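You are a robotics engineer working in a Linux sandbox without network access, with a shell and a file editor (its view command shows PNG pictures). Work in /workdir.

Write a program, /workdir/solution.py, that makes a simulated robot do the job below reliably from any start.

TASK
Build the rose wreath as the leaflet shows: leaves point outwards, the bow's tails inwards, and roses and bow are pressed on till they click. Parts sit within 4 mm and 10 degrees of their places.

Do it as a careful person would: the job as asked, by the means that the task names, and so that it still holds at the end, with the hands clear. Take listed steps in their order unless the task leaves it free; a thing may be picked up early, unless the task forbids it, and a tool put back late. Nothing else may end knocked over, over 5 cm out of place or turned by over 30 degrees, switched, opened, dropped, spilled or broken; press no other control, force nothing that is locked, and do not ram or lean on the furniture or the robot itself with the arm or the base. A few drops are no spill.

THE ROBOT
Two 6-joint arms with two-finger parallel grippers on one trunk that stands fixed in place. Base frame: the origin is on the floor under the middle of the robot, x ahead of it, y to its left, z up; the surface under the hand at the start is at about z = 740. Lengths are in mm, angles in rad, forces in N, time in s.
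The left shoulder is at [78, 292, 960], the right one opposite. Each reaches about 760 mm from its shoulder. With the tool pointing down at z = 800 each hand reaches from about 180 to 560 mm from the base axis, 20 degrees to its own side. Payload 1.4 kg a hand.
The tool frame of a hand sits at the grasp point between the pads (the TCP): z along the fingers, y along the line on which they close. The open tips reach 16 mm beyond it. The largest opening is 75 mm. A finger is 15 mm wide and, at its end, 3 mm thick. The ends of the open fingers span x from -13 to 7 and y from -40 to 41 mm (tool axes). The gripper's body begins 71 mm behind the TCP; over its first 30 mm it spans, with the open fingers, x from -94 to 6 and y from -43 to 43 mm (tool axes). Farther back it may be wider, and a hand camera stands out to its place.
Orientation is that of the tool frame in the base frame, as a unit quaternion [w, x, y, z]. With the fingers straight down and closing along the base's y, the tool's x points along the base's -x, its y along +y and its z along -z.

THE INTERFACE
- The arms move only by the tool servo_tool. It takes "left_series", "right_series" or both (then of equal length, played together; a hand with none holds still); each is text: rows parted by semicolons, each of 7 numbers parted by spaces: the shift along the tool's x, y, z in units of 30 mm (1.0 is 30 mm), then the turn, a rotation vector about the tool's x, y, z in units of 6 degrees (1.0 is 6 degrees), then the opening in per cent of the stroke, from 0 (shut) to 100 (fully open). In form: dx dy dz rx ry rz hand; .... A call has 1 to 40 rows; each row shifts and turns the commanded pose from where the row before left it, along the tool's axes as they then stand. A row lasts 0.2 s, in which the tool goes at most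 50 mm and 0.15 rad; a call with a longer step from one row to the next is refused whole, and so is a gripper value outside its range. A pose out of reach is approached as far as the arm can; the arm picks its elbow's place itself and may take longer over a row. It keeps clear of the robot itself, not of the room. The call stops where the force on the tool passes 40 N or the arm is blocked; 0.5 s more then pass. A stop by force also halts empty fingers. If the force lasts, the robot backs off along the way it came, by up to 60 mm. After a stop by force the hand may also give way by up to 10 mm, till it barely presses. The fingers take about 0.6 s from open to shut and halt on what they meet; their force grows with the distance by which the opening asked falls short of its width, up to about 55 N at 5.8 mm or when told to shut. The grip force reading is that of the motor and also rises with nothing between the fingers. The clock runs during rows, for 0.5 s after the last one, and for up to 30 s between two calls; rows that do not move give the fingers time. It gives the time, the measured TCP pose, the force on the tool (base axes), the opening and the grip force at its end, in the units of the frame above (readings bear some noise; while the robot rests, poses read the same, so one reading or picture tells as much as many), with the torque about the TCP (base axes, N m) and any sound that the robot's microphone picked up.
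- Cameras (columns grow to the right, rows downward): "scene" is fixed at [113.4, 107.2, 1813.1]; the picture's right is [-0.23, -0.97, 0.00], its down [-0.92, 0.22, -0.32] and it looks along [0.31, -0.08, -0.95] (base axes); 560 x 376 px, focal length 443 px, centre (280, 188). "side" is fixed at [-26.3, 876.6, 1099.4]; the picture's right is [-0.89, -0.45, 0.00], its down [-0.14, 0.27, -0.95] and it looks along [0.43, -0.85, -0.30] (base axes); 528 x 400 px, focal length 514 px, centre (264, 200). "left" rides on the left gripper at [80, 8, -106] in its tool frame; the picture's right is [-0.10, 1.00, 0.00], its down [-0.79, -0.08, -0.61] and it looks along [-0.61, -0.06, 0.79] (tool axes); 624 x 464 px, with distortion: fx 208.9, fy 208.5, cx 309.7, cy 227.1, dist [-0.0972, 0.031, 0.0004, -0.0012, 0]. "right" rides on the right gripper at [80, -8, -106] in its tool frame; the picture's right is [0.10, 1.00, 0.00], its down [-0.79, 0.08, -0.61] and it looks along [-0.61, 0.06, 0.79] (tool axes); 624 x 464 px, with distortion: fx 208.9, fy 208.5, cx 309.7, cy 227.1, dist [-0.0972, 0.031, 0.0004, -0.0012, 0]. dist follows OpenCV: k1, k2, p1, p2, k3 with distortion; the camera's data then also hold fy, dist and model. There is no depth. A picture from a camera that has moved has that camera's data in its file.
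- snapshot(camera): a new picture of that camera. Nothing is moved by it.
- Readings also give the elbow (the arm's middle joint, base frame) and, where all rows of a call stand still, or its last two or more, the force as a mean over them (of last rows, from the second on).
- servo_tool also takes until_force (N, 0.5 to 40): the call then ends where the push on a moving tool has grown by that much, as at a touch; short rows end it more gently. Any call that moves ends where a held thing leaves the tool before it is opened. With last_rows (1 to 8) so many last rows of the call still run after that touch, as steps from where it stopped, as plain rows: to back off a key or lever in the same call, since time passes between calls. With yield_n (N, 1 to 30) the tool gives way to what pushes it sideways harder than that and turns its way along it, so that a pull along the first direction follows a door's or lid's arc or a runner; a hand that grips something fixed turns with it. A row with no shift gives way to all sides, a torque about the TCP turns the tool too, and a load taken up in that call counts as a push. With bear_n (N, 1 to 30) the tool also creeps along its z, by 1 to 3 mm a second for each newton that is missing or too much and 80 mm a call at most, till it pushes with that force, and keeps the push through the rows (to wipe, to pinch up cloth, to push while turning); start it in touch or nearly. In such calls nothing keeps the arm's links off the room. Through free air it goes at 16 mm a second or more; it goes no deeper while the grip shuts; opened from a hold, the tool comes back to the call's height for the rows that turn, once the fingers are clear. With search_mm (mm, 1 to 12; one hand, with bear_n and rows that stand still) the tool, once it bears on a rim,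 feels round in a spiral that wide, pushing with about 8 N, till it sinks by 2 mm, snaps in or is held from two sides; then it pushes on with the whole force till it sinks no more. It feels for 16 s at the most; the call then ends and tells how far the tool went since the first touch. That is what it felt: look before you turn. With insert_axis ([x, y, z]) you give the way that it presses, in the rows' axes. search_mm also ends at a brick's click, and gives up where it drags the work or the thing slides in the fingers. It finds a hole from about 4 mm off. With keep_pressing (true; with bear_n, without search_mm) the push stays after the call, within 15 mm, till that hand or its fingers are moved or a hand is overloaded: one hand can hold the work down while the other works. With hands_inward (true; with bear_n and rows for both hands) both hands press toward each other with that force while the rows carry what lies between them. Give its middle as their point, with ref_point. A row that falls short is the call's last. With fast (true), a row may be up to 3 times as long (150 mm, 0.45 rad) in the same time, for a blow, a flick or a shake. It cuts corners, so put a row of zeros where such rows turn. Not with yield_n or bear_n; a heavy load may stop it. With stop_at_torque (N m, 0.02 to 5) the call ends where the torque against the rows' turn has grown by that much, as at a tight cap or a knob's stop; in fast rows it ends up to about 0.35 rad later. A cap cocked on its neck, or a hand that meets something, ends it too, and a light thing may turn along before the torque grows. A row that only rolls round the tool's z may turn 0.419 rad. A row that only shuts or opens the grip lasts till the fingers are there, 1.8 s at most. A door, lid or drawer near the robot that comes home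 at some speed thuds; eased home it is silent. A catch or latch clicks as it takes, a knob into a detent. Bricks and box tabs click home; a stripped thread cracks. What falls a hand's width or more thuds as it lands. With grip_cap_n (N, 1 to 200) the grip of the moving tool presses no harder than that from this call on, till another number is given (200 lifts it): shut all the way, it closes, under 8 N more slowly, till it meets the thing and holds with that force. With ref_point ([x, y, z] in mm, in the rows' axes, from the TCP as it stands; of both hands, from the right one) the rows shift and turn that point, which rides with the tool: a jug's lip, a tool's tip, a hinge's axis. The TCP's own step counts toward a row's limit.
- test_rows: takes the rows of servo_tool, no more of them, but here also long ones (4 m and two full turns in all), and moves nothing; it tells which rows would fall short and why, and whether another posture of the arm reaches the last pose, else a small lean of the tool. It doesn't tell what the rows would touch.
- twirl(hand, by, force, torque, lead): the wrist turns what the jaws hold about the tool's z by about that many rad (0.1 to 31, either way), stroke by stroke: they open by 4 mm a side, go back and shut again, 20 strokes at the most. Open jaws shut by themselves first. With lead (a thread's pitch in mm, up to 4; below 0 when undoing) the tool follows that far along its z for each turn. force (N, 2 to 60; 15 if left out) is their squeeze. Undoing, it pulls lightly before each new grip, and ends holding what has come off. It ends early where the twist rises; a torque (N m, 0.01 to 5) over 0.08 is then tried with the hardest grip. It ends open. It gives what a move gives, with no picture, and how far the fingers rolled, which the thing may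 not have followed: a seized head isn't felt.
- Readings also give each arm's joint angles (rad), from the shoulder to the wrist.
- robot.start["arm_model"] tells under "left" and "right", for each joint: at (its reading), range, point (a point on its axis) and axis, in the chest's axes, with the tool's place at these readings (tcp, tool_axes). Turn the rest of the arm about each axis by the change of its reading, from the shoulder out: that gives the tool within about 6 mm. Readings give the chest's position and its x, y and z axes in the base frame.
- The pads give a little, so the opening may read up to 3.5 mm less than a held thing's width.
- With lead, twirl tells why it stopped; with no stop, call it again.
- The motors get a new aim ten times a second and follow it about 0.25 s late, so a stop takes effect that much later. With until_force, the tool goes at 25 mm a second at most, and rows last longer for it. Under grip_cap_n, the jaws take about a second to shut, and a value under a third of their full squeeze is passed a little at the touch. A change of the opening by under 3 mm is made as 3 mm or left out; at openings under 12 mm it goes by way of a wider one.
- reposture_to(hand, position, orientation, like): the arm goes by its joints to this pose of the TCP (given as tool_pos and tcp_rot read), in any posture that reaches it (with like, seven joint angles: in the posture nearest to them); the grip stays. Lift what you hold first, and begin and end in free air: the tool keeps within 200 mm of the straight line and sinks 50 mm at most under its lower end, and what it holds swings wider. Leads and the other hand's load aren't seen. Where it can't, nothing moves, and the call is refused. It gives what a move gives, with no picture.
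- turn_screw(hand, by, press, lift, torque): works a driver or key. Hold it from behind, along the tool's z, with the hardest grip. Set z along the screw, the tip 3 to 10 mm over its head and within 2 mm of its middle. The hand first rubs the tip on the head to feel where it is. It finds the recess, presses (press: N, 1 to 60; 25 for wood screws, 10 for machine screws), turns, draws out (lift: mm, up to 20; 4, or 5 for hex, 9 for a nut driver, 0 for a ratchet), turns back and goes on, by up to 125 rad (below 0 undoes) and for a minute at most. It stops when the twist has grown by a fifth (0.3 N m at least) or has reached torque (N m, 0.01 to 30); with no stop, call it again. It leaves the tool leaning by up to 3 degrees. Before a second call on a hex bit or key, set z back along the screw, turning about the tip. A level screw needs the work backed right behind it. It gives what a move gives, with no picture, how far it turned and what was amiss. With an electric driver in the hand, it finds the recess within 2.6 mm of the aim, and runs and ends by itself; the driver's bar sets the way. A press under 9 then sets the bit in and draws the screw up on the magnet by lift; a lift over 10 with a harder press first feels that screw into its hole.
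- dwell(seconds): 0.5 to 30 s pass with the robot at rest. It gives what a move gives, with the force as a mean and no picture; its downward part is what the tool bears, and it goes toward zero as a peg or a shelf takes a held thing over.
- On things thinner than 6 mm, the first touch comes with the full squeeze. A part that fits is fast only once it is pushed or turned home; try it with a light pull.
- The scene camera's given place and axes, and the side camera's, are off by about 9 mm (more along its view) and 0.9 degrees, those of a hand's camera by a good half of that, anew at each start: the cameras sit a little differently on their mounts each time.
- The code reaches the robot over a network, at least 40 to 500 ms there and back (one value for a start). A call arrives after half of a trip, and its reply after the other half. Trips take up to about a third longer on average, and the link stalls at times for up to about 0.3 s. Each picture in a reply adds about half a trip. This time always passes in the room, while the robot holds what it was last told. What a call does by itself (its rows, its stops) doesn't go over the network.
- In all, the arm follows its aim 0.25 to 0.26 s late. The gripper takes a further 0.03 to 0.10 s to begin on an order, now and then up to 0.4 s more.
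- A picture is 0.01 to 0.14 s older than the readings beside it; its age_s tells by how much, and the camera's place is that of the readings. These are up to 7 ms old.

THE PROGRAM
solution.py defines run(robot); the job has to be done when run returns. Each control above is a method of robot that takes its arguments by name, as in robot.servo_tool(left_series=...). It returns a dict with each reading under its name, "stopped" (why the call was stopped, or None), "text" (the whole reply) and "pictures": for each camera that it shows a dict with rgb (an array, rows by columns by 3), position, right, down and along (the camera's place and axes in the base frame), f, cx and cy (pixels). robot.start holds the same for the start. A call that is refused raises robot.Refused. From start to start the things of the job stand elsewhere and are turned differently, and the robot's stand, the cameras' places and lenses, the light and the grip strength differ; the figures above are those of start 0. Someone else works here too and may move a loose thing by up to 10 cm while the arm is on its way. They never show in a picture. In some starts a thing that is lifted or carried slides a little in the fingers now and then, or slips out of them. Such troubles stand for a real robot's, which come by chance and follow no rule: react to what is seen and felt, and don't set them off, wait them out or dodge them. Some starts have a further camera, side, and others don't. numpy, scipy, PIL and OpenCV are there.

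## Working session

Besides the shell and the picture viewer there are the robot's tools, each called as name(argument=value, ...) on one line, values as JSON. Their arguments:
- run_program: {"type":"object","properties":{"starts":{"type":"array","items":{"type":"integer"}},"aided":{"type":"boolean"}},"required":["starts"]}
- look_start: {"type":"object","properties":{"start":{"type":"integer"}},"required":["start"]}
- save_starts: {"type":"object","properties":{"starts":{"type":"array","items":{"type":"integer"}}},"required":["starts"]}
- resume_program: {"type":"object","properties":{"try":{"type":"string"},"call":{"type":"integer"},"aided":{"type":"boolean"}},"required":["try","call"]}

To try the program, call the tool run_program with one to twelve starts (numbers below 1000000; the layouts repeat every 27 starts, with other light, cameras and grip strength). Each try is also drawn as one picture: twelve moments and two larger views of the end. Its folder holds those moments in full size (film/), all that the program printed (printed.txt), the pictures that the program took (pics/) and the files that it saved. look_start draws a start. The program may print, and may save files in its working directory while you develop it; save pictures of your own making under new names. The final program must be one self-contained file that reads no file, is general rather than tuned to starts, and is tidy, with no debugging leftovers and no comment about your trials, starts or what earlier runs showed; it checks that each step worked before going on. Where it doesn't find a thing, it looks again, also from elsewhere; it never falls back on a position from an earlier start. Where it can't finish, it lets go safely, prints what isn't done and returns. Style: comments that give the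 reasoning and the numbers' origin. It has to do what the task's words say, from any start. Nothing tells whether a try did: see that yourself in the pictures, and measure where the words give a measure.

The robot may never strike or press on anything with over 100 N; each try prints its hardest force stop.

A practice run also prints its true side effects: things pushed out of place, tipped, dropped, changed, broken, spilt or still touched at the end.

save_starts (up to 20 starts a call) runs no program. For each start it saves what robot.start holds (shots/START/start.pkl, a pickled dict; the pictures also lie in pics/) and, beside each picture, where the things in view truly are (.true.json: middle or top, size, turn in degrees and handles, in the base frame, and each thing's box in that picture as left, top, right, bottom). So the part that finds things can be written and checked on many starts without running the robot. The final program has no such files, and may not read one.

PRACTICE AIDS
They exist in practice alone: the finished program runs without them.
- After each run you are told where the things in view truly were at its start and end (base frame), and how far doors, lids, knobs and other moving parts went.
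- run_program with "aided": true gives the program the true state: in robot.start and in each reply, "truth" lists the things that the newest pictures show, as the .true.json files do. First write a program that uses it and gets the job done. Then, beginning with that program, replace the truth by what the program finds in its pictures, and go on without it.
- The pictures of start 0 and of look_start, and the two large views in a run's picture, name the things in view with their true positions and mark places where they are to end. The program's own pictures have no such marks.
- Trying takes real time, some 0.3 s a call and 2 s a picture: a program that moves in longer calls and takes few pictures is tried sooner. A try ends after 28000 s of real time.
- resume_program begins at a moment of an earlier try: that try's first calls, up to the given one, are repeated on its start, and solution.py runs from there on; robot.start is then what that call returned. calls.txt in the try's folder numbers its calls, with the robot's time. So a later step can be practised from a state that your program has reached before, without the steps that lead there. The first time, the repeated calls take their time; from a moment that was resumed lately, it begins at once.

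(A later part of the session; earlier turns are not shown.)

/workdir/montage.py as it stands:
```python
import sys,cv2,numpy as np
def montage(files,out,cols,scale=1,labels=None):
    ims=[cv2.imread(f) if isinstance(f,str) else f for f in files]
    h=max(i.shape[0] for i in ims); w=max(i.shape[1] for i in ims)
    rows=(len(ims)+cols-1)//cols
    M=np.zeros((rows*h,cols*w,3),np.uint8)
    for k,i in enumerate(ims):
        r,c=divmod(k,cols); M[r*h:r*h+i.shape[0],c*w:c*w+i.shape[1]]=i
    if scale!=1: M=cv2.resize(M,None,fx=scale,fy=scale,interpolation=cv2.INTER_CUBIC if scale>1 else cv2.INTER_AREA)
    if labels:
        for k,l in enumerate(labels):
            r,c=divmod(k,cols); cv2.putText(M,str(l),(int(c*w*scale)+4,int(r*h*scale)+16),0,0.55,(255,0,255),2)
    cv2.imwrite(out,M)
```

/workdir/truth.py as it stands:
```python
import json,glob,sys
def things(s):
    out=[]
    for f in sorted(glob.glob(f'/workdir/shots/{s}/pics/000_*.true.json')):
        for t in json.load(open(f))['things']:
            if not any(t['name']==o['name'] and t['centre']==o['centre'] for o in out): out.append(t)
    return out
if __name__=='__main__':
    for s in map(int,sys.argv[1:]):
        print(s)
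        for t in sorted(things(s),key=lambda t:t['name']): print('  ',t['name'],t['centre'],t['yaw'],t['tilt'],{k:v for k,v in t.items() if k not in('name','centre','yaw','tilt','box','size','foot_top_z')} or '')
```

```bash
cd /workdir && cat src/k_build.py; cat check.py
```

```text
# ---------------------------------------------------------------- the job

def is_there(guess):
    """Whether a picture bears a guess out, by its edges or else its colours, or shows too little of it to tell."""
    return guess.share > 0.35 or guess.shown.sum() < 40 or cover(guess.shape, guess.views, guess.pivot, 0)(guess.T[None])[0] > 0.6


class Builder:
    """Always works on the leaflet's first unfinished step, one move at a time, from what is known just then."""

    def __init__(self, robot):
        self.bench = Bench(robot)
        self.wreath = Wreath(self.bench)
        self.part = self.origin = None  # the part last handled, and the tool's pose where it was picked up
        self.obstacle = None  # a part that keeps the fingers from another one
        self.mishaps = 0  # with the part that is now in the fingers
        self.step = None  # the leaflet's step that is to be checked once it is done

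    def loose_parts(self):
        return [part for part in self.bench.parts if not part.seat]

    def in_the_way(self, part):
        radius = WREATH_RADIUS if self.wreath.arcs else PLACE_RADIUS
        return part is self.obstacle or distances(part, self.wreath.frame[None, :2, 3])[0] < radius and part.setbacks < 4

    # ---- planning

    def ways(self, part):
        """All the ways to fit a part: the seat, a leaf's low side, and the poses to go through."""
        seats = [seat for seat in self.wreath.seats if seat.kind == part.kind and not seat.part]
        step = next(seats for seats in self.wreath.steps.values() if any(seat.kind == part.kind and not seat.part for seat in seats))
        places = [(seat, self.wreath.place(seat)) for seat in seats if seat in step]
        if part.kind == "looped":  # any heading will do at which the loop lies on the table
            turned = np.array([places[0][1] @ pose(rot_z(angle * DEG)) for angle in range(0, 360, 15)])
            return [(seats[0], 0, [T]) for T in turned[self.bench.ground.clears(turned, part.shape.sparse, 14, -1)]]
        if part.kind == "leaf":
            tab = pose(None, [0, 0, -TAB])
            return [(seat, side, [T @ pose(leaf_tilt(side)) @ inv(tab), T]) for seat, T in places for side in (-1, 1)]
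        return [(seat, 0, [T]) for seat, T in places]

    def planner(self, part, direct):
        bench, middle = self.bench, self.wreath.frame[:3, 3]
        heights, boards = bench.heights(part), bench.calibration.boards
        reserved = Heights(heights.top.copy(), heights.table)
        reserved.top[reserved.within(middle, PLACE_RADIUS + 6)] = TABLE + 50
        # Parts are put down on, between or just behind the boards, where nothing else is kept.
        places = grid(boards[:, 0].mean() + np.arange(-130, 231, 12), np.arange(boards[1, 1] - 110, boards[0, 1] + 110, 12))
        room = np.maximum(reserved.room(places, TABLE), reserved.room(places, BOARD_TOP))
        size = np.ptp(part.shape.sparse[:, :2], axis=0).max() / 2
        costs = np.where(room > min(size + 4, 40), ramp(room, size + 35, size) + np.linalg.norm(places - middle[:2], axis=1) / 400, np.inf)
        if part is self.obstacle:
            costs[np.linalg.norm(places - part.middle[:2], axis=1) < 100] = np.inf
        spots = []
        while len(spots) < 14 and np.isfinite(costs.min()):
            spots.append([*places[costs.argmin()], costs.min()])
            costs[np.linalg.norm(places - spots[-1][:2], axis=1) < 65] = np.inf
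        ways = self.ways(part)
        return ways, Planner(bench.arms, part, np.array([way[2] for way in ways]), direct, heights, reserved, np.reshape(spots, (-1, 3)))

    # ---- taking and leaving

    def pick(self, arm, part, grasp, T):
        bench, grasps = self.bench, grasps_of(part.kind)
        arm.opening = grasps.needs[grasp] / 0.75
        bench.travel(arm, T @ pose(None, [0, 0, -APPROACH]))
        view = bench.snap(arm)
        guess = Guess(part.shape, part.T, loose(1.5, 0.015), [view.behind(bench.around(part.middle, part))])
        fit([guess], ROUGH)
        say("    before", twist(part.T, guess.T, part.middle)[:3], guess.met.round(), guess.shown.round(), "%.2f" % cover(part.shape, guess.views, part.middle, 0)(guess.T[None])[0])  #DEV
        mark(guess.views, "before", (part.kind, guess.T))  #DEV
        if not is_there(guess):
            raise Trouble("the %s has been moved" % NAMES[part.kind])
        T = self.origin = guess.T @ inv(part.T) @ T
        arm.go(T @ pose(None, [0, 0, -APPROACH / 2]), 2.5, step=10)
        arm.go(T, 1.5, step=6)
        miss = (inv(arm.tool) @ T)[:3, 3] * [1, 0, 1]  # the closing fingers take out the rest
        arm.grip(0)
        say("    width", arm.width, grasps.widths[grasp], (inv(T) @ arm.tool)[:3, 3], miss)  #DEV
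        arm.hold = arm.anchor = shifted(inv(grasps.held[grasp].astype(float)), miss)
        arm.load, arm.grasp, self.mishaps = part, grasp, 0
        if abs(arm.width + 1 - grasps.widths[grasp]) < 5:  # the pads give a little
            if not slotted(part.shape, part.T) or self.draw_out(arm, view):
                arm.go(bench.raised(arm, arm.tool, T[2, 3] + 30), step=8)
                held = held_pose(arm, [bench.snap(arm)])
                if is_there(held):
                    arm.hold = arm.anchor = inv(arm.tool) @ held.T
                    return
                arm.go(shifted(T, UP), step=6)
        part.failed.add((arm.side, grasps.grip[grasp]))
        self.release(arm)
        part.T = guess.T
        raise Trouble("the %s was not gripped well" % NAMES[part.kind])

    def draw_out(self, arm, before):
        """Draw a leaf out of a slot.  It leans there as far as it can, so it is set upright first: jammed, it would lift the board."""
        leaf, boards = arm.tool @ arm.hold, self.bench.calibration.boards
        board = lying(boards[np.linalg.norm(boards[:, :2] - leaf[:2, 3], axis=1).argmin()])

        def in_place(view):
            guess = Guess(BOARD, board, loose(0.7, 0.003), [view.behind(self.bench.things())], trust=on_top)
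            fit([guess], (2, 2))
            return guess.share

        for lean in (0, 0), (0, -2.5), (2.5, 0), (-2.5, 0), (0, 2.5):
            R = rot_z(heading_of(leaf)) @ rot(np.r_[lean, 0] * DEG)
            upright = pose(R, apply(leaf, -TAB / 2 * UP) + R @ (TAB / 2 * UP)) @ inv(arm.hold)
            arm.go(upright, step=2, touching=True)
            arm.go(shifted(upright, (TAB + 3) * UP), step=2, touching=True)
            shares = in_place(before), in_place(self.bench.snap(arm))
            say("    drawn out", shares)  #DEV
            if shares[1] > 0.65 * shares[0] - 0.1:
                return True
            arm.go(upright, step=2, touching=True)
        return False

    def release(self, arm):
        part = arm.load
        part.T = arm.tool @ arm.hold
        arm.grip(max(grasps_of(part.kind).needs[arm.grasp], arm.width + 10))
        arm.load = None
        arm.go(arm.tool @ pose(None, [0, 0, -APPROACH]), step=8)

    def put_down(self, arm, T):
        self.bench.travel(arm, self.bench.raised(arm, T, T[2, 3] + 20))
        arm.go(shifted(T, 5 * UP), 2.5, step=8)
        arm.go(T, step=3, touching=True)
        self.release(arm)

    def fetch(self, kind, seats):
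        """Choose a part, one that is in the way if there is any, look at it closely and pick it up."""
        wreath, parts = self.wreath, self.loose_parts()
        parts = [part for part in parts if part.kind != kind and self.in_the_way(part)] or [part for part in parts if part.kind == kind]
        if not parts:
            self.part = None
            self.bench.hunt()
            if any(part.kind == kind for part in self.loose_parts()):
                return
            raise Trouble("no %s is found" % NAMES[kind])
        # The farthest part goes first, while there are the most seats to choose from.
        part = self.part = min(parts, key=lambda part: (part is not self.obstacle, part.setbacks // 2, part is not self.part, not self.in_the_way(part),
                                                        -np.linalg.norm(part.middle - wreath.frame[:3, 3])))
        say("FETCH", part.kind, part.middle, "tilt %.0f" % (tilt_of(part.T) / DEG))  #DEV
        near = [seat for seat in seats if seat.kind == part.kind and kind in ("plain", "leaf")
                and np.linalg.norm(apply(wreath.place(seat), part.shape.middle) - part.middle) < 40]
        self.bench.inspect(part, [wreath.place(seat) for seat in near])
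        for seat in near:  # after a mishap it may be in its place all the same
            if wreath.holds(seat, part.T):
                return wreath.fill(seat, part)
        cost, arm, grasp, T = self.planner(part, part.kind == kind)[1].plan()
        if arm is None:
            near = [each for each in self.loose_parts() if each is not part and distances(each, part.middle[None, :2])[0] < 110]
            self.obstacle = min(near, key=lambda each: distances(each, part.middle[None, :2])[0] + 30 * each.setbacks, default=None)
            raise Trouble("no grasp for the %s" % NAMES[part.kind])
        say("  plan %.1f" % cost, arm.side, "grip", grasps_of(part.kind).grip[grasp], "cost %.1f" % grasps_of(part.kind).costs[grasp], "lean %.0f" % (180 - tilt_of(T) / DEG), "room %.2f" % arm.room(T), "at", part.middle)  #DEV
        self.pick(arm, part, grasp, T)

    def bring(self, arm, kind):
        """Fit the held part if it is due and can be fitted as it is held; else put it down where it can be taken better."""
        part, wreath = arm.load, self.wreath
        ways, planner = self.planner(part, part.kind == kind and self.mishaps < 2)
        cost, _, T, number = planner.deliver(arm, np.array([arm.grasp]), inv(arm.hold)[None], np.zeros(1))
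        say("  BRING %.1f" % cost, "seat", None if number is None else (ways[number][0].quarter, ways[number][1]), *([] if T is None else [T[:3, 3], "lean %.0f" % (180 - tilt_of(T) / DEG), "room %.2f" % arm.room(T)]))  #DEV
        if not np.isfinite(cost) or self.mishaps > 3:
            self.put_down(arm, shifted(self.origin, UP))
            raise Trouble("no place for the %s" % NAMES[part.kind])
        self.obstacle = None
        if number is None:
            part.setbacks += 0.5
            return self.put_down(arm, T)
        seat, side, _ = ways[number]
        fitting = Fitting(wreath, arm, seat)
        if kind == "looped":
            wreath.site = T @ arm.hold
            self.put_down(arm, T)
            self.bench.inspect(part)
        else:
            part.failed.add((arm.side, grasps_of(kind).grip[arm.grasp]))  # only matters if it has to be taken again
            if kind == "plain":
                fitting.join_arc()
            elif kind == "leaf":
                fitting.plant_leaf(side)
            else:
                fitting.press_on(T @ arm.hold)
            self.release(arm)
            part.T = wreath.measure(fitting.views(), part, part.T, loose(2, 0.06), ROUGH)[0].T
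        clicked = kind not in ARCS + ("leaf",)
        if not wreath.holds(seat, part.T) and not clicked:
            raise Trouble("the %s does not sit in its place" % NAMES[kind])
        wreath.fill(seat, part)

    # ---- the whole

    def review(self):
        """Look the wreath over; a part that is out of its place is taken again, unless it has clicked on or carries others."""
        wreath, self.step = self.wreath, None
        for quarter, arc in wreath.arcs.items():
            views = self.bench.close_views(arc.middle)
            for seat in wreath.seats:
                if seat.quarter == quarter and seat.part and seat.kind != "looped":
                    guess, _ = wreath.measure(views, seat.part, seat.part.T, loose(2, 0.06), ROUGH)
                    if guess.best_share < 0.35 or not wreath.holds(seat, guess.T):
                        print("In doubt: the %s on quarter %d." % (NAMES[seat.kind], quarter))
                        if seat.kind in ("plain", "leaf") and not any(part.host is seat.part for part in self.bench.parts):
                            self.part = seat.part
                            wreath.empty(seat)

    def recover(self):
        """Open a hand that has lost its part; that part is looked for below it."""
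        for arm in self.bench.arms:
            if arm.dropped and arm.load:
                part, T = arm.load, arm.tool @ arm.hold
                part.T = resting(part.shape, T[None, :3, :3], apply(T, part.shape.middle)[None, :2], self.bench.ground)[0]
                arm.load = None
                arm.grip(min(grasps_of(part.kind).needs[arm.grasp], 75))
                self.bench.inspect(part)
            arm.dropped = False

    def advance(self):
        """Make one move; tells whether there is more to do."""
        wreath = self.wreath
        self.recover()
        if self.step and self.step not in wreath.undone():
            self.review()
        if not wreath.undone():
            return False
        seats = [seat for seat in wreath.steps[wreath.undone()[0]] if not seat.part]
        holding = [arm for arm in self.bench.arms if arm.load]
        if holding:
            self.step = wreath.undone()[0] if wreath.arcs else None
            self.bring(holding[0], seats[0].kind)
        else:
            if not wreath.arcs:
                wreath.choose_site()
            self.fetch(seats[0].kind, seats)
        return True

    def survey(self):
        self.bench.recount(self.bench.calibrate())
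        for _ in range(2):
            if self.bench.missing():
                self.bench.hunt()

    def build(self):
        setbacks = 0
        while setbacks < 40 and not (self.part and self.part.setbacks > 10):
            checkpoint(self)  #DEV
            try:
                if not self.advance():
                    return
            except Trouble as trouble:
                print("Setback:", trouble)
                say("SETBACK", trouble)  #DEV
                setbacks, self.mishaps = setbacks + (1 if self.part else 10), self.mishaps + 1
                if self.part:
                    self.part.setbacks += 1

    def finish(self):
        """Let go of any part where it came from, and take both hands away."""
        for arm in self.bench.arms:
            with contextlib.suppress(Trouble):
                if arm.load:
                    self.put_down(arm, shifted(self.origin, UP))
        for arm in self.bench.arms:
            with contextlib.suppress(Trouble):
                self.bench.park(arm)
        print("Not done: " + ", ".join(self.wreath.undone()) + "." if self.wreath.undone() else "The wreath is built.")


def run(robot):
    builder = Builder(robot)
    try:
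        builder.survey()
        builder.build()
    except (Trouble, robot.Refused) as trouble:
        print("Stopped:", trouble)
    builder.finish()
# check.py RUN... : found parts vs truth, and the planner's first cost for each loose part
from seen import *
import truth,time,re
def last_state(run):
    return state(run,max(int(re.findall(r'\d+',os.path.basename(f))[0]) for f in glob.glob(f'/workdir/runs/{run}/state*.pkl')))
def first_state(run):
    return state(run,min(int(re.findall(r'\d+',os.path.basename(f))[0]) for f in glob.glob(f'/workdir/runs/{run}/state*.pkl')))
if __name__=='__main__':
  for run in sys.argv[1:]:
    b=first_state(run); s=int(run.split('start')[1])%27; tr=[t for t in truth.things(s) if re.search('arc|leaf s|rose|bow',t['name'])]
    b.wreath=Wreath(b.bench); b.wreath.choose_site(); out=[]
    for t in tr:
        p=min(b.bench.parts,key=lambda p:np.linalg.norm(p.middle[:2]-t['centre'][:2]))
        if np.linalg.norm(p.middle[:2]-t['centre'][:2])>25: out.append('MISSED %s %s T%d'%(t['name'],t['centre'],t['tilt']))
        elif abs(tilt_of(p.T)/DEG-t['tilt'])>12: out.append('TILT %s %s %d/%d'%(p.kind,t['centre'],tilt_of(p.T)/DEG,t['tilt']))
    for p in b.bench.parts:
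        cost,arm,g,T=b.planner(p,True)[1].plan()
        if cost>5.5: out.append('%s(%d,%d)T%d=%.1f'%(p.kind,*p.middle[:2],tilt_of(p.T)/DEG,cost)+('' if arm is None else ' g%d/%.1f r%.2f'%(grasps_of(p.kind).grip[g],grasps_of(p.kind).costs[g],arm.room(T))))
    print(run,b.wreath.site[:2,3].round(),'; '.join(out),flush=True)
def cal_views(run,b,count=19):
    snaps=[int(l.split()[0]) for l in open(f'/workdir/runs/{run}/calls.txt') if 'snapshot' in l]
    files=sorted(glob.glob(f'/workdir/runs/{run}/pics/*.png'),key=lambda f:int(os.path.basename(f).split('_')[0]))[-len(snaps):]
    bench=b.bench; views=[View(picture(run,snaps[0]),bench.scene_pose,*bench.tints['scene'])]
    for c,f in list(zip(snaps,files))[1:count]:
        p=picture(run,c); arm=bench.arms['right' in f]; v=View(p,None,*bench.tints[arm.side]); v.arm,v.width=arm,75
        v.q=arm.kin.inverse(camera_pose(p)@inv(arm.mount))
        v.slack=next((s[2] for s in bench.calibration.sights if np.abs(s[1]-v.q).max()<1e-3),np.zeros(6))
        bench.calibration.place(v); views.append(v)
    return views
```

```bash
cd /workdir && cat src/j_fitting.py src/b_arm.py
```

```text
# ---------------------------------------------------------------- fitting one part

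ROUGH, FINE = (8, 5, 3, 2, 2), (5, 3, 2, 2)  # how far from an outline edges are looked for, in pixels, round by round


def slip(arm, size):
    """The covariance of a held part's move: it mostly slides between the pads, or turns about the line on which they close."""
    M = freedoms(arm.tool @ pose(None, [0, 0, 8]), apply(arm.tool @ arm.hold, arm.load.shape.middle))
    return M @ loose([size, size / 2, size], np.array([0.03, 0.06, 0.03]) * size) @ M.T


def held_pose(arm, views):
    """The held part's guess; if it is not where it was in the fingers, other poses are tried."""
    shape, expected, best = arm.load.shape, arm.tool @ arm.anchor, None
    for attempt, move in enumerate(np.random.default_rng().multivariate_normal(np.zeros(6), slip(arm, 4.5), 30)):
        T = nudge(expected, move, apply(expected, shape.middle)) if attempt else arm.tool @ arm.hold
        guess = Guess(shape, T, slip(arm, 4 if attempt else 1.5), views, expected=expected)
        fit([guess], ROUGH)
        guess.worth = guess.share * guess.met.sum() * (1 if attempt else 1.25)  # a slip needs clear evidence
        best = max(best or guess, guess, key=lambda each: each.worth)
        if attempt in (0, 10, 20) and best.best_share > (0.6 if attempt == 0 else 0.5):
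            break
    say("    held", attempt, twist(arm.tool @ arm.hold, best.T, apply(best.T, shape.middle)) / ([1] * 3 + [DEG] * 3), best.met.round(), best.shown.round())  #DEV
    mark(views, "held %.2f" % best.share, (arm.load.kind, best.T))  #DEV
    return best


def screened(ways, point, screens):
    """For each direction, whether one of some points stands in the way of seeing a point from there."""
    along = ways @ (screens - point).T
    return ((along > 0) & (((screens - point) ** 2).sum(1) - along ** 2 < 4.5 ** 2)).any(1)


def offsets(count, spacing):
    """Aims for one attempt after another: the middle twice, then a spiral round it."""
    numbers = np.maximum(np.arange(count) - 1, 0)
    return spacing * np.sqrt(numbers)[:, None] * np.c_[np.cos(2.4 * numbers), np.sin(2.4 * numbers), 0 * numbers]


def leaf_tilt(side, share=1.0):
    """A leaf goes in with its blades raised and one side down, so that a corner of its tab leads."""
    return rot_y(-20 * DEG * share) @ rot_x(20 * DEG * share * side)


class Fitting:
    """Brings a held part into its seat.  The arm can place it to a millimetre or so, which the fits only just allow;
    so both cameras measure it against the ring before each attempt, and its depth afterwards tells whether it went in."""

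    def __init__(self, wreath, arm, seat):
        self.wreath, self.bench, self.arm, self.seat = wreath, wreath.bench, arm, seat
        self.part, self.witness = arm.load, None

    @property
    def now(self):
        return self.arm.tool @ self.arm.hold

    def go(self, T, within=None, step=4.0, touching=False):
        self.arm.go(T @ inv(self.arm.hold), within, step, touching)

    def arrive(self, T, points):
        """Carry the part to a pose over its seat, and have the other hand's camera watch some points of it from the side."""
        bench, arm, shape = self.bench, self.arm, self.part.shape
        bench.travel(arm, T @ inv(arm.hold))
        body = shape.sparse[np.linalg.norm(shape.sparse[:, None] - points, axis=2).min(1) > 16]
        screens = np.vstack([apply(T, body), apply(arm.tool, Shape(fingers(arm.width), 50).sparse)])
        watched, seated = apply(T, points), apply(self.wreath.place(self.seat), points)
        own = unit((arm.tool @ arm.eye)[:3, 3] - seated.mean(0))

        def wish(ways):
            return 2.5 * ((ways @ own) ** 2 + np.abs(ways[:, 2] - 0.5) + np.mean([screened(ways, point, screens) for point in watched], 0))

        with contextlib.suppress(Trouble):  # one camera will do if it must
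            self.witness = bench.stand(np.vstack([seated + 8 * UP, seated + 28 * UP]), wish, [bench.other(arm)], (215, 265, 320, 390))
        say("   witness", *(np.round(x, 1) for x in (bench.last if self.witness else [])), "own", own)  #DEV
        self.gauge(1.5, ROUGH)
        arm.anchor = arm.hold

    def views(self):
        return [self.bench.snap(arm) for arm in (self.witness, self.arm) if arm]

    def gauge(self, doubt=0.7, reaches=FINE):
        """Measure the ring, and the part in the fingers, where it may have slid from its anchor by so many mm.

        Were the anchor moved each time, the part would creep along whichever way the pictures tell the least of."""
        arm, views = self.arm, self.views()
        guess, ring = self.wreath.measure(views, self.part, self.now, slip(arm, doubt), reaches, arm.tool @ arm.anchor)
        if ring < 0.4:
            self.wreath.relocate([view.behind([(self.part.shape, self.now)]) for view in views])
            self.wreath.measure(views, self.part, self.now, slip(arm, doubt), ROUGH)
            raise Trouble("the wreath has moved")
        slipped = guess.surprise > 3.5
        if guess.best_share < 0.45:
            T = held_pose(arm, guess.views).T
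            slipped = gap(T, guess.T)[0] > 2
            guess = self.wreath.measure(views, self.part, T, slip(arm, 1.5), ROUGH)[0] if slipped else guess
        if guess.best_share < 0.3:
            raise Trouble("the %s is not seen in the fingers" % NAMES[self.part.kind])
        arm.hold = inv(arm.tool) @ guess.T
        say("      off anchor", twist(arm.tool @ arm.anchor, guess.T, guess.pivot) / ([1] * 3 + [DEG] * 3), "%.1f" % guess.surprise, slipped)  #DEV
        if slipped:
            arm.anchor = arm.hold

    # ---- arcs

    def arc_pose(self, heights, pinned, offset):
        """The pose with its two joints at these heights over their places, one of them exactly over its own."""
        place, neighbours = self.wreath.place(self.seat), self.wreath.neighbours(self.seat.quarter)
        ends = {way: (neighbours[way].T @ JOINTS[-way] if way in neighbours else place @ JOINTS[way])[:3, 3] + heights[way] * UP for way in JOINTS}
        chord, own = unit(ends[1] - ends[-1]), (JOINTS[1] - JOINTS[-1])[:3, 3]
        R = rot_z(np.arctan2(chord[1], chord[0])) @ rot_y(-np.arcsin(chord[2])) @ rot_z(-np.arctan2(own[1], own[0]))
        return pose(R, ends[pinned] + offset - R @ JOINTS[pinned][:3, 3])

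    def join_arc(self):
        """Lower the arc half way into one joint after the other, then right down.  An end that waits is kept clear by a tilt."""
        ways, clear, half = list(self.wreath.neighbours(self.seat.quarter)), RING_TOP + 2.2, 6.5
        joint = lambda way: self.wreath.neighbours(self.seat.quarter)[way].T @ JOINTS[-way]
        over = shifted(self.wreath.place(self.seat), (clear + 12) * UP)
        self.arrive(over, np.array([JOINTS[way][:3, 3] + RING_TOP * UP for way in ways]))
        waiting = ways
        for offset in offsets(5 + 4 * len(ways), 0.6):
            way = waiting[0]
            offset = offset - 0.5 * way * joint(way)[:3, 1]  # the dovetail is chamfered, but the arcs' ends are not
            far = (clear + 9, clear) if -way in waiting else (half + 1, half) if -way in ways else (clear, half)
            self.go(self.arc_pose({way: clear + 1, -way: far[0]}, way, offset), 1.0)
            self.gauge()
            self.go(self.arc_pose({way: clear, -way: far[0]}, way, offset), 0.7)
            say("   arc over", way, offset, (inv(joint(way)) @ self.now @ JOINTS[way])[:3, 3])  #DEV
            self.go(self.arc_pose({way: half, -way: far[1]}, way, offset), step=2, touching=True)
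            self.gauge(1.0, ROUGH)
            say("   arc down", *[(inv(joint(w)) @ self.now @ JOINTS[w])[:3, 3] for w in ways], self.arm.force)  #DEV
            waiting = [each for each in ways if (self.now @ JOINTS[each] - joint(each))[2, 3] > RING_TOP - 3.3]
            if not waiting:
                return self.go(self.arc_pose({-1: -1, 1: -1}, way, 0), step=2, touching=True)
        raise Trouble("the arc does not go into its joint")

    # ---- leaves

    def plant_leaf(self, side):
        """The tab has only half a millimetre of play.  Tilted, its lowest corner finds the slot from 1.5 mm off,
        slides down into the slot's own corner and sinks by 3 mm; only then is it raised upright."""
        arm, mirror = self.arm, np.array([1, side, 1])
        corner, slot_corner = np.array([-1.2, -2.95 * side, -TAB]), np.array([-1.75, -3.55 * side, 0])

        def at(x, y, z, share=1.0):
            R = leaf_tilt(side, share)
            return self.wreath.place(self.seat) @ pose(R, slot_corner + mirror * [x, y, z] - R @ corner)

        def where():
            return (apply(inv(self.wreath.place(self.seat)) @ self.now, corner) - slot_corner) * mirror

        def push(force, *poses, onset=-1.0):
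            """More than some 4 N would turn the leaf in the fingers; much more than 1 N sideways would drag it out again."""
            path = np.vstack([line(A @ inv(arm.hold), B @ inv(arm.hold), 0.8) for A, B in zip((self.now,) + poses, poses)])
            strain = arm.strain(apply(self.now, corner), self.wreath.place(self.seat)[:3, :3] @ (mirror * force))
            arm.follow(arm.posture(path) + np.outer(ramp(np.arange(1, len(path) + 1) / len(path), onset, onset + 0.5), strain), touching=True)
            self.gauge(1.0, ROUGH)
            say("   leaf", force, where())  #DEV
            return where()

        self.arrive(at(2, 3.6, 18), np.array([[0, 0, -8.0], [0, 0, -2]]))
        for x, y, _ in offsets(10, 0.8) + [1.9, 3.4, 0]:
            self.go(at(x, y, 4.5), 1.2)
            self.gauge()
            self.go(at(x, y, 2.5), 0.7)
            say("   leaf over", where())  #DEV
            x, y, z = push([-0.45, -0.45, -1.8], at(x, y, -1.5), at(x - 0.9, y - 2.5, -3.2), onset=0.5)
            for force in (0.8, 1.2):
                if -2.4 < z < -0.2 and -1 < x < 3.5:
                    x, y, z = push([-0.45, -force, -1.8], at(x - 0.3, y - 1.5, z - 1.5))
            if z < -1.5:
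                x, y, z = push([-0.2, -0.2, -2], *(at(x - 0.25 * k, y - 0.25 * k, z - 0.7 * k, 1 - k / 3) for k in (1, 2, 3)))
            before = 0
            while -9.5 < z < min(-3, before - 0.5):
                before, (x, y, z) = z, push([0, 0, -1], at(x, y, -TAB - 1, 0), onset=0.5)
            if z < -6:
                return
            self.go(shifted(self.now, (5 - z) * UP))
        raise Trouble("the leaf does not go into its slot")

    # ---- roses and bow

    def press_on(self, T):
        """Set the socket on the peg, where it sinks to a detent 2 mm short of home, and press till it clicks."""
        host = self.wreath.arcs[self.seat.quarter]
        local = inv(host.T) @ T
        at = lambda offset: shifted(host.T @ local, offset)
        height = lambda: (self.now - at(0))[2, 3]
        self.arrive(at(40 * UP), np.array([[0, 0, 3.0]]))  # from this height the hand's own camera still sees the peg
        self.arm.clicked, drift = False, np.zeros(3)  # how the joints' friction bends the way down
        for offset in offsets(10, 0.8):
            self.go(at(offset - drift + 12 * UP), 1.5, step=6)
            self.gauge()
            self.go(at(offset - drift + 10 * UP), 0.7)
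            over = self.now
            say("   peg over", (self.now - at(0))[:3, 3])  #DEV
            self.go(at(offset - drift + 1.5 * UP), step=2, touching=True)
            say("   peg down", (self.now - at(0))[:3, 3], self.arm.force)  #DEV
            drift += 0.4 * ((self.now - over)[:3, 3] * [1, 1, 0] - drift)
            if 4.5 < height() < 6:  # on top of the peg it stays at 7 mm; this may be the socket's mouth
                self.arm.press(self.now[:3, 3], (6,))
                say("   peg pushed", (self.now - at(0))[:3, 3])  #DEV
            if height() <= 4.5:
                self.arm.press(self.now[:3, 3], (8, 14, 20, 26, 32))
            if self.arm.clicked:
                return
        raise Trouble("the %s does not click on" % NAMES[self.part.kind])
# ---------------------------------------------------------------- the arms

class Trouble(Exception):
    """A step did not work; it is begun again from a fresh look."""


class Arm:
    """One arm: where its tool truly is, and how to bring it to a place in spite of the friction in its joints."""

    # A joint only starts once its command leads by enough to break its friction, so it rests within a band
    # round the command.  Half widths and middles (reading minus command), from slow to-and-fro steps.
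    BAND = np.array([7.5, 23.0, 14.0, 11.0, 11.0, 10.0]) / 1000
    BIAS = np.array([0.0, 0.0, 4.0, 0.0, 0.0, 0.0]) / 1000
    STIFFNESS = np.array([80.0, 80, 80, 20, 10, 10])  # N m per rad, from the torques read while pressing
    STILL = np.array([0.7, 0.7, 1.0, 1.5, 2.0, 4.0]) / 1000  # smaller joint moves (0.3 mm at the tool) are left out
    # The errors of the readings, as usual value and spread: six numbers each for the joints' zeros, their backlash
    # and their sag per metre of lever, and for the seats of the shoulder and of the camera.
    USUAL = np.r_[np.zeros(6), -0.003, -0.002, -0.0005, -0.0005, -0.0013, -0.0008, np.zeros(18)]
    SPREAD = np.r_[[0.04] * 6, [0.0007] * 6, 1e-6, 0.02, 0.05, 0.05, 0.02, 1e-6,
                   4, 3, 4, 0.006, 0.018, 0.006, 5, 5, 6, 0.007, 0.007, 0.007]

    def __init__(self, robot, side):
        self.robot, self.side, self.sign = robot, side, 1 if side == "left" else -1
        self.kin = Kinematics(robot.start["arm_model"][side], np.array(robot.start["chest position"]))
        self.shoulder = pose(None, [*self.kin.foot, self.kin.shoulder[1]])
        self.errors = self.USUAL.copy()
        self.slack = np.zeros(6)  # the side of its backlash on which each joint lies, -1 to 1
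        self.opening = 100.0
        self.load = self.grasp = None  # the part in the fingers, and the grasp's number
        self.hold = self.anchor = None  # its pose in the tool frame: as last seen, and as it was last known from all sides
        self.dropped = self.clicked = False
        self.parking = pose(rot_z(0.9 * self.sign) @ TOOL_DOWN, [200, 520 * self.sign, 930])  # out of the scene camera's way
        self.q = None
        self.take(robot.start)
        self.command = self.read
        self.mount = inv(self.read) @ camera_pose(robot.start["pictures"][side])

    # ---- where it is

    def take(self, reply):
        self.reply = reply
        w, x, y, z = reply[self.side + "_tcp_rot"]
        self.note(pose(Rotation.from_quat([x, y, z, w]).as_matrix(), reply[self.side + "_tool_pos"]))
        self.width = reply[self.side + "_width"]
        self.force = np.array(reply.get(self.side + "_mean force", reply[self.side + "_ft_force"]))  #DEV
        self.clicked |= bool(re.search("snap|click", str(reply.get("heard"))))

    def note(self, read):
        q = self.kin.inverse(read)
        if self.q is not None:
            self.slack = np.clip(self.slack + (q - self.q) / 0.004, -1, 1)
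        self.read, self.q = read, q

    def seat(self):
        return self.shoulder @ small(self.errors[18:24]) @ inv(self.shoulder)

    def bends(self, q, slack):
        """What each of the joints' 18 errors is multiplied by."""
        return np.array([np.ones(6), slack, self.kin.jacobian(q)[2] / 1000])

    def bend(self, q, slack):
        return (self.bends(q, slack) * self.errors[:18].reshape(3, 6)).sum(0)

    @property
    def tool(self):
        return self.seat() @ self.kin.forward(self.q + self.bend(self.q, self.slack))

    @property
    def eye(self):
        """The camera in the tool frame."""
        return self.mount @ small(self.errors[24:])

    def camera(self, q, slack):
        """The camera's true pose at these readings, and its move for a unit of each error."""
        bends, seat = self.bends(q, slack), self.seat()
        tool, points, axes = self.kin.chain(q + (bends * self.errors[:18].reshape(3, 6)).sum(0))
        T = seat @ tool @ self.eye
        joints = screws(axes @ seat[:3, :3].T, apply(seat, points), T[:3, 3])
        return T, np.hstack([*(joints * bends[:, None]), freedoms(self.shoulder, T[:3, 3]), freedoms(T, T[:3, 3])])

    def posture(self, T):
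        """Readings at which the tool truly has this pose (or these poses), without the backlash."""
        q = self.kin.inverse(inv(self.seat()) @ T)
        return q - self.bend(np.reshape(q, (-1, 6))[-1], np.zeros(6))

    def room(self, T):
        return self.kin.margin(self.posture(T))

    # ---- moving

    def send(self, poses, lag=50.0):
        """Play commanded poses, cut into rows within the limits of 50 mm and 0.15 rad; the tool may stay behind by lag."""
        rows = [self.command]
        for T in poses:
            start = rows[-1]
            distance, angle = gap(start, T)
            count = int(max(distance / 48, angle / 0.145)) + 1
            rows += [between(start, T, (i + 1) / count) for i in range(count)]
        for begin in range(1, len(rows), 40):
            series = []
            for T in rows[begin:begin + 40]:
                step = inv(self.command) @ T
                move = np.r_[step[:3, 3].round(1), rotvec(step[:3, :3]).round(3)]  # the robot keeps no finer steps
                series.append(" ".join(f"{x:.6f}" for x in [*move[:3] / 30, *move[3:] / (6 * DEG), self.opening]))
                self.command = self.command @ small(move)
            self.take(self.robot.servo_tool(**{self.side + "_series": "; ".join(series)}))
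            if self.reply["stopped"]:
                self.stopped(rows[begin - 1:])
            if max(np.multiply(gap(self.read, self.command), [1, 300])) > lag:
                self.command = self.read
                raise Trouble("the %s arm fell short" % self.side)

    def stopped(self, rows):
        """After a stop the command is the measured pose, or lies on that row's line as far along as the tool got."""
        why, self.command = self.reply["stopped"], self.read
        told = re.search(r"row (\d+)", why)
        if told and "measured" not in why:
            start, end = rows[min(int(told[1]), len(rows) - 1) - 1:][:2]
            way = unit(end[:3, 3] - start[:3, 3])
            self.command = shifted(start, way * ((self.read - start)[:3, 3] @ way))
        self.dropped |= "left the tool" in why
        raise Trouble(why)

    def follow(self, path, lead=1.0, rest=2, touching=False):
        """Run through postures, each joint's command leading by its friction band."""
        if not self.kin.reaches(path[-1]):
            raise Trouble("a place is out of the %s arm's reach" % self.side)
        before = self.q
        held = np.clip(self.kin.inverse(self.command) - self.q + self.BIAS, -0.7 * self.BAND, 0.7 * self.BAND)
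        poses, way, run = [], np.zeros(6), np.zeros(6)
        for q in path:
            moves = np.abs(q - before) > self.STILL
            turned = moves & (np.sign(q - before) != way)
            way = np.where(moves, np.sign(q - before), way)
            run = np.where(turned, 0, run) + np.where(moves, np.abs(q - before), 0)
            before = np.where(moves, q, before)
            poses.append(self.kin.forward(before - self.BIAS + np.where(way == 0, held, lead * way * self.BAND)))
        self.send(poses + poses[-1:] * rest)
        # The command is not reported.  A joint that has run rests at the edge of its band, which shows it.
        aim = self.kin.inverse(self.command)
        miss = self.q - self.BIAS + way * self.BAND - aim
        self.command = self.kin.forward(aim + np.where(run > 0.03, np.where(np.abs(miss) > 0.015, 0.7, 0.25) * miss, 0) * (not touching))

    def go(self, T, within=None, step=40.0, touching=False):
        """Move along a straight line; with a tolerance, stop a little short and then settle."""
        if within is None or not self.near(T, 4):
            path = self.posture(line(self.tool, T, step))
            self.follow(path - self.errors[6:12] * np.sign(path[-1] - self.q), 1.0 if within is None else 0.85, touching=touching)
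        if within is not None:
            self.settle(T, within)

    def near(self, T, within):
        distance, angle = gap(self.tool, T)
        return max(distance, 70 * angle) < within

    def settle(self, T, within):
        """Nudge each joint's command till the tool is near enough; a joint that must turn back first crosses its band."""
        goal, moved = self.posture(T), np.ones(6, bool)
        for _ in range(10):
            if self.near(T, within) or not self.kin.reaches(goal):
                break
            miss = goal - self.q - self.errors[6:12] * self.slack
            if _ > 5: say("      settle", (miss * 1000).round(), ((self.kin.inverse(self.command) - self.q + self.BIAS) * 1000).round(), self.force)  #DEV
            lead = self.kin.inverse(self.command) - self.q + self.BIAS
            way, before = np.sign(miss), self.q
            pushed = np.maximum(way * lead + np.abs(miss) * 0.8 + np.where(moved, 0, 0.12 * self.BAND), 0.6 * self.BAND + 0.6 * np.abs(miss))
            wanted = np.abs(miss) > self.STILL * within * 1.2
            lead = np.where(wanted, way * np.minimum(pushed, 1.7 * self.BAND + np.abs(miss)), np.clip(lead, -0.7 * self.BAND, 0.7 * self.BAND))
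            aim = self.kin.forward(self.q - self.BIAS + lead)
            self.send([between(self.command, aim, 0.7)] + [aim] * 3)
            moved = ~wanted | (way * (self.q - before) > 0.3 * np.abs(miss))

    def swing(self, T):
        """Move with all joints turning evenly, which never leaves their ranges."""
        goal = self.posture(T)
        count = int(np.abs((goal - self.q) * [1, 1, 1, 0.8, 0.6, 0.6]).max() / 0.07) + 1
        self.follow(np.linspace(self.q, goal, count + 1)[1:])

    def grip(self, width):
        self.opening = np.clip(width / 0.75, 0, 100)
        self.send([self.command] * 5, np.inf)

    def strain(self, point, force):
        """How far each joint's command has to lie past its place for the hand to push on a point with a force."""
        read, joints, axes = self.kin.chain(self.q)
        return force @ screws(axes, joints, apply(read @ inv(self.tool), point))[:3] / 1000 / self.STIFFNESS

    def press(self, point, forces):
        """Push a point of the held part straight down, harder and harder, till it clicks; strained so, the wrist does not tilt."""
        rest, strain = self.q, self.strain(point, -UP)
        for force in forces:
            if not self.clicked:
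                self.send([self.kin.forward(rest + force * strain)] * 5, np.inf)
                say('      press', force, self.force.round(1), ((self.q - rest) * 1000).round(), self.reply.get("heard"))  #DEV
        self.send([self.kin.forward(rest)] * 4)
```

```bash
cd /workdir && ls -t tmp | head -8 && cat $(ls -t tmp/*.py | head -1) && cat ed.py && cat exps/dev.py && cat seen.py
```

```text
a.png
t.py
seen.png
c2.txt
c1.txt
e.py
t3.py
body4.py
from check import *
ims=[]
for run in ('049_start8','049_start10','049_start4','049_start6','049_start2','049_start7'):
    b=first_state(run); views=cal_views(run,b)
    spots=grid(np.arange(60,960,6),np.arange(-820,820,6)).reshape(150,-1,2); P=np.dstack([spots,np.full(spots.shape[:2],740.)])
    tot=np.zeros(P.shape[:2]); w=tot+1e-3
    for v in views:
        px,seen=v.sees(P); r,bl,l=np.moveaxis(sample(v.tint,px)/4096,-1,0)
        wt=seen*unit(v.T[:3,3]-P)[...,2]**2
        tot+=wt*ramp(np.hypot(r,bl),0.16,0.08); w+=wt
    ims.append(cv2.resize((255*tot/w).astype(np.uint8)[::-1,::-1],None,fx=1.7,fy=1.7))
    print(run,np.round([v.wood for v in views],2)[[0,1,5,9,10,14,18]].ravel())
cv2.imwrite('tmp/a.png',np.vstack([np.hstack(ims[:3]),np.hstack(ims[3:])]))
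def sub(f,a,b):
    import glob
    f=glob.glob('/workdir/src/%s_*.py'%f)[0] if '/' not in f else f
    s=open(f).read(); assert s.count(a)==1,(f,s.count(a),a); open(f,'w').write(s.replace(a,b))
def swap(f,start,end,new):
    import glob
    f=glob.glob('/workdir/src/%s_*.py'%f)[0]
    s=open(f).read(); assert s.count(start)==1,(f,start); a=s.index(start); b=s.index(end,a+1) if end else len(s); open(f,'w').write(s[:a]+new+s[b:])
import pickle,time,os,json,traceback,resource
np.set_printoptions(precision=1,suppress=True,linewidth=250)
class Counted:
    def __init__(s,r,n=0): s.r,s.n,s.start,s.Refused,s.truth=r,n,r.start,r.Refused,r.start.get('truth')
    def __getattr__(s,name):
        f=getattr(s.r,name)
        def g(**k):
            s.n+=1; r=f(**k)
            if r.get('truth'): s.truth=r['truth']
            odd=[l for l in r['text'].split('\n') if l and not re.match(r'clock|chest|.* joints allow a turn|(left|right)_(tool_pos|tcp_rot|ft_force|ft_torque|width|grip_force|joint angles|elbow|mean force):',l)]
            if odd and name!='snapshot': say('  !!',str(odd)[:300])
            return r
        return g
ROBOT=None
def say(*a):
    with open('log.txt','a') as f: print('%4d'%ROBOT.n,*a,file=f)
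def note(b,view,reply): view.picture['call']=ROBOT.n; view.picture['cam']=view.arm.side
def mark(views,tag,*items):
    with open('marks.pkl','ab') as f:
        for v in views:
            if 'call' in v.picture: pickle.dump(dict(call=v.picture['call'],cam=v.picture['cam'],T=v.T,hidden=cv2.imencode('.png',v.hidden)[1],wood=v.wood,board=v.board,tag=tag,items=[i for i in items if i[0]]),f)
class Pk(pickle.Pickler):
    def persistent_id(s,o):
        if o is ROBOT: return 'robot'
        if isinstance(o,Shape): return 'S'+next(k for k in SHAPES if SHAPES[k] is o)
        if isinstance(o,type) and o.__module__==__name__: return 'C'+o.__name__
class Un(pickle.Unpickler):
    def persistent_load(s,p): return ROBOT if p=='robot' else SHAPES[p[1:]] if p[0]=='S' else globals()[p[1:]]
def checkpoint(b):
    import gzip
    b.bench.ground.grown={}
    with gzip.open('state%d.pkl'%ROBOT.n,'wb',1) as f: Pk(f).dump(b)
    say('--- cpu %.0f real %.0f mem %d'%(time.process_time(),time.time()-T0,resource.getrusage(0).ru_maxrss/1024))
def restore(path):
    import gzip
    b=Un(gzip.open(path,'rb')).load()
    for a in b.bench.arms:
        b.bench.ground.top[:54]=888
        if a.load: grasps_of(a.load.kind).opening(np.array([a.grasp]))
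    return b
T0=time.time(); RESUME=None; STOP=None
def run(robot):
    global ROBOT
    cv2.setNumThreads(1)
    ROBOT=Counted(robot,RESUME[1] if RESUME else 0)
    try:
        if RESUME: b=restore('/workdir/runs/%s/state%d.pkl'%RESUME)
        else: b=Builder(ROBOT); b.survey(); say('missing',b.bench.missing())
        if STOP:
            adv=Builder.advance; Builder.advance=lambda s:not STOP(s) and adv(s)
        b.build(); checkpoint(b)
        if not STOP: b.finish()
    except SystemExit: pass
    except Exception: print(traceback.format_exc()[-300:]); say(traceback.format_exc())
import sys,os
from dev import *
def marks(run):
    out=[]
    with open(f'/workdir/runs/{run}/marks.pkl','rb') as f:
        while True:
            try: out.append(pickle.load(f))
            except EOFError: return out
def picture(run,call,cam=None):
    snaps=[int(l.split()[0]) for l in open(f'/workdir/runs/{run}/calls.txt') if 'snapshot' in l]
    files=sorted(glob.glob(f'/workdir/runs/{run}/pics/*.png'),key=lambda f:int(os.path.basename(f).split('_')[0]))
    base=files[snaps.index(call)-len(snaps)][:-4]; assert cam is None or base.endswith(cam),base
    p=json.load(open(base+'.json')); p['rgb']=cv2.imread(base+'.png')[...,::-1].copy(); return p
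def overlay(v,items,X,size,W=310):
    im,f=zoom(v.picture,X,size,W,v.T,True); im=gamma(im,.7)
    for sh,T in items:
        c=sh.outline(v,T)[0]
        if len(c):
            for u in f(apply(T,sh.marks[c])): cv2.circle(im,tuple((u*16).astype(int)),9,(255,0,255),-1,cv2.LINE_AA,4)
    return im
if __name__=='__main__':
    # seen.py run size(0=auto) calls(a-b,c,...) [cols] [focus x,y,z]: zoomed overlays of marked pictures
    run=sys.argv[1]; size=float(sys.argv[2]); cols=int(sys.argv[4]) if len(sys.argv)>4 else 4; ims=[]
    spans=[[int(x) for x in s.split('-')] for s in sys.argv[3].split(',')]
    for l in {(l['call'],l['tag'][:4]):l for l in marks(run)}.values():
        if len(sys.argv)>6 and not l['tag'].startswith(sys.argv[6]): continue
        if not l['items'] or not any(s[0]<=l['call']<=s[-1] for s in spans): continue
        v=View(picture(run,l['call'],l['cam']),l['T']); k,T=l['items'][0]
        im=overlay(v,[(SHAPES[k],T) for k,T in l['items']],apply(T,eval(sys.argv[5]) if len(sys.argv)>5 and sys.argv[5]!='-' else SHAPES[k].middle),size or (190 if k in('plain','looped') else 90),1400//cols); cv2.putText(im,'%d %s %s'%(l['call'],l['cam'][0],l['tag']),(4,16),0,.5,(0,255,255),1); ims.append(im)
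    montage(ims[:24],'/workdir/tmp/seen.png',cols)
```

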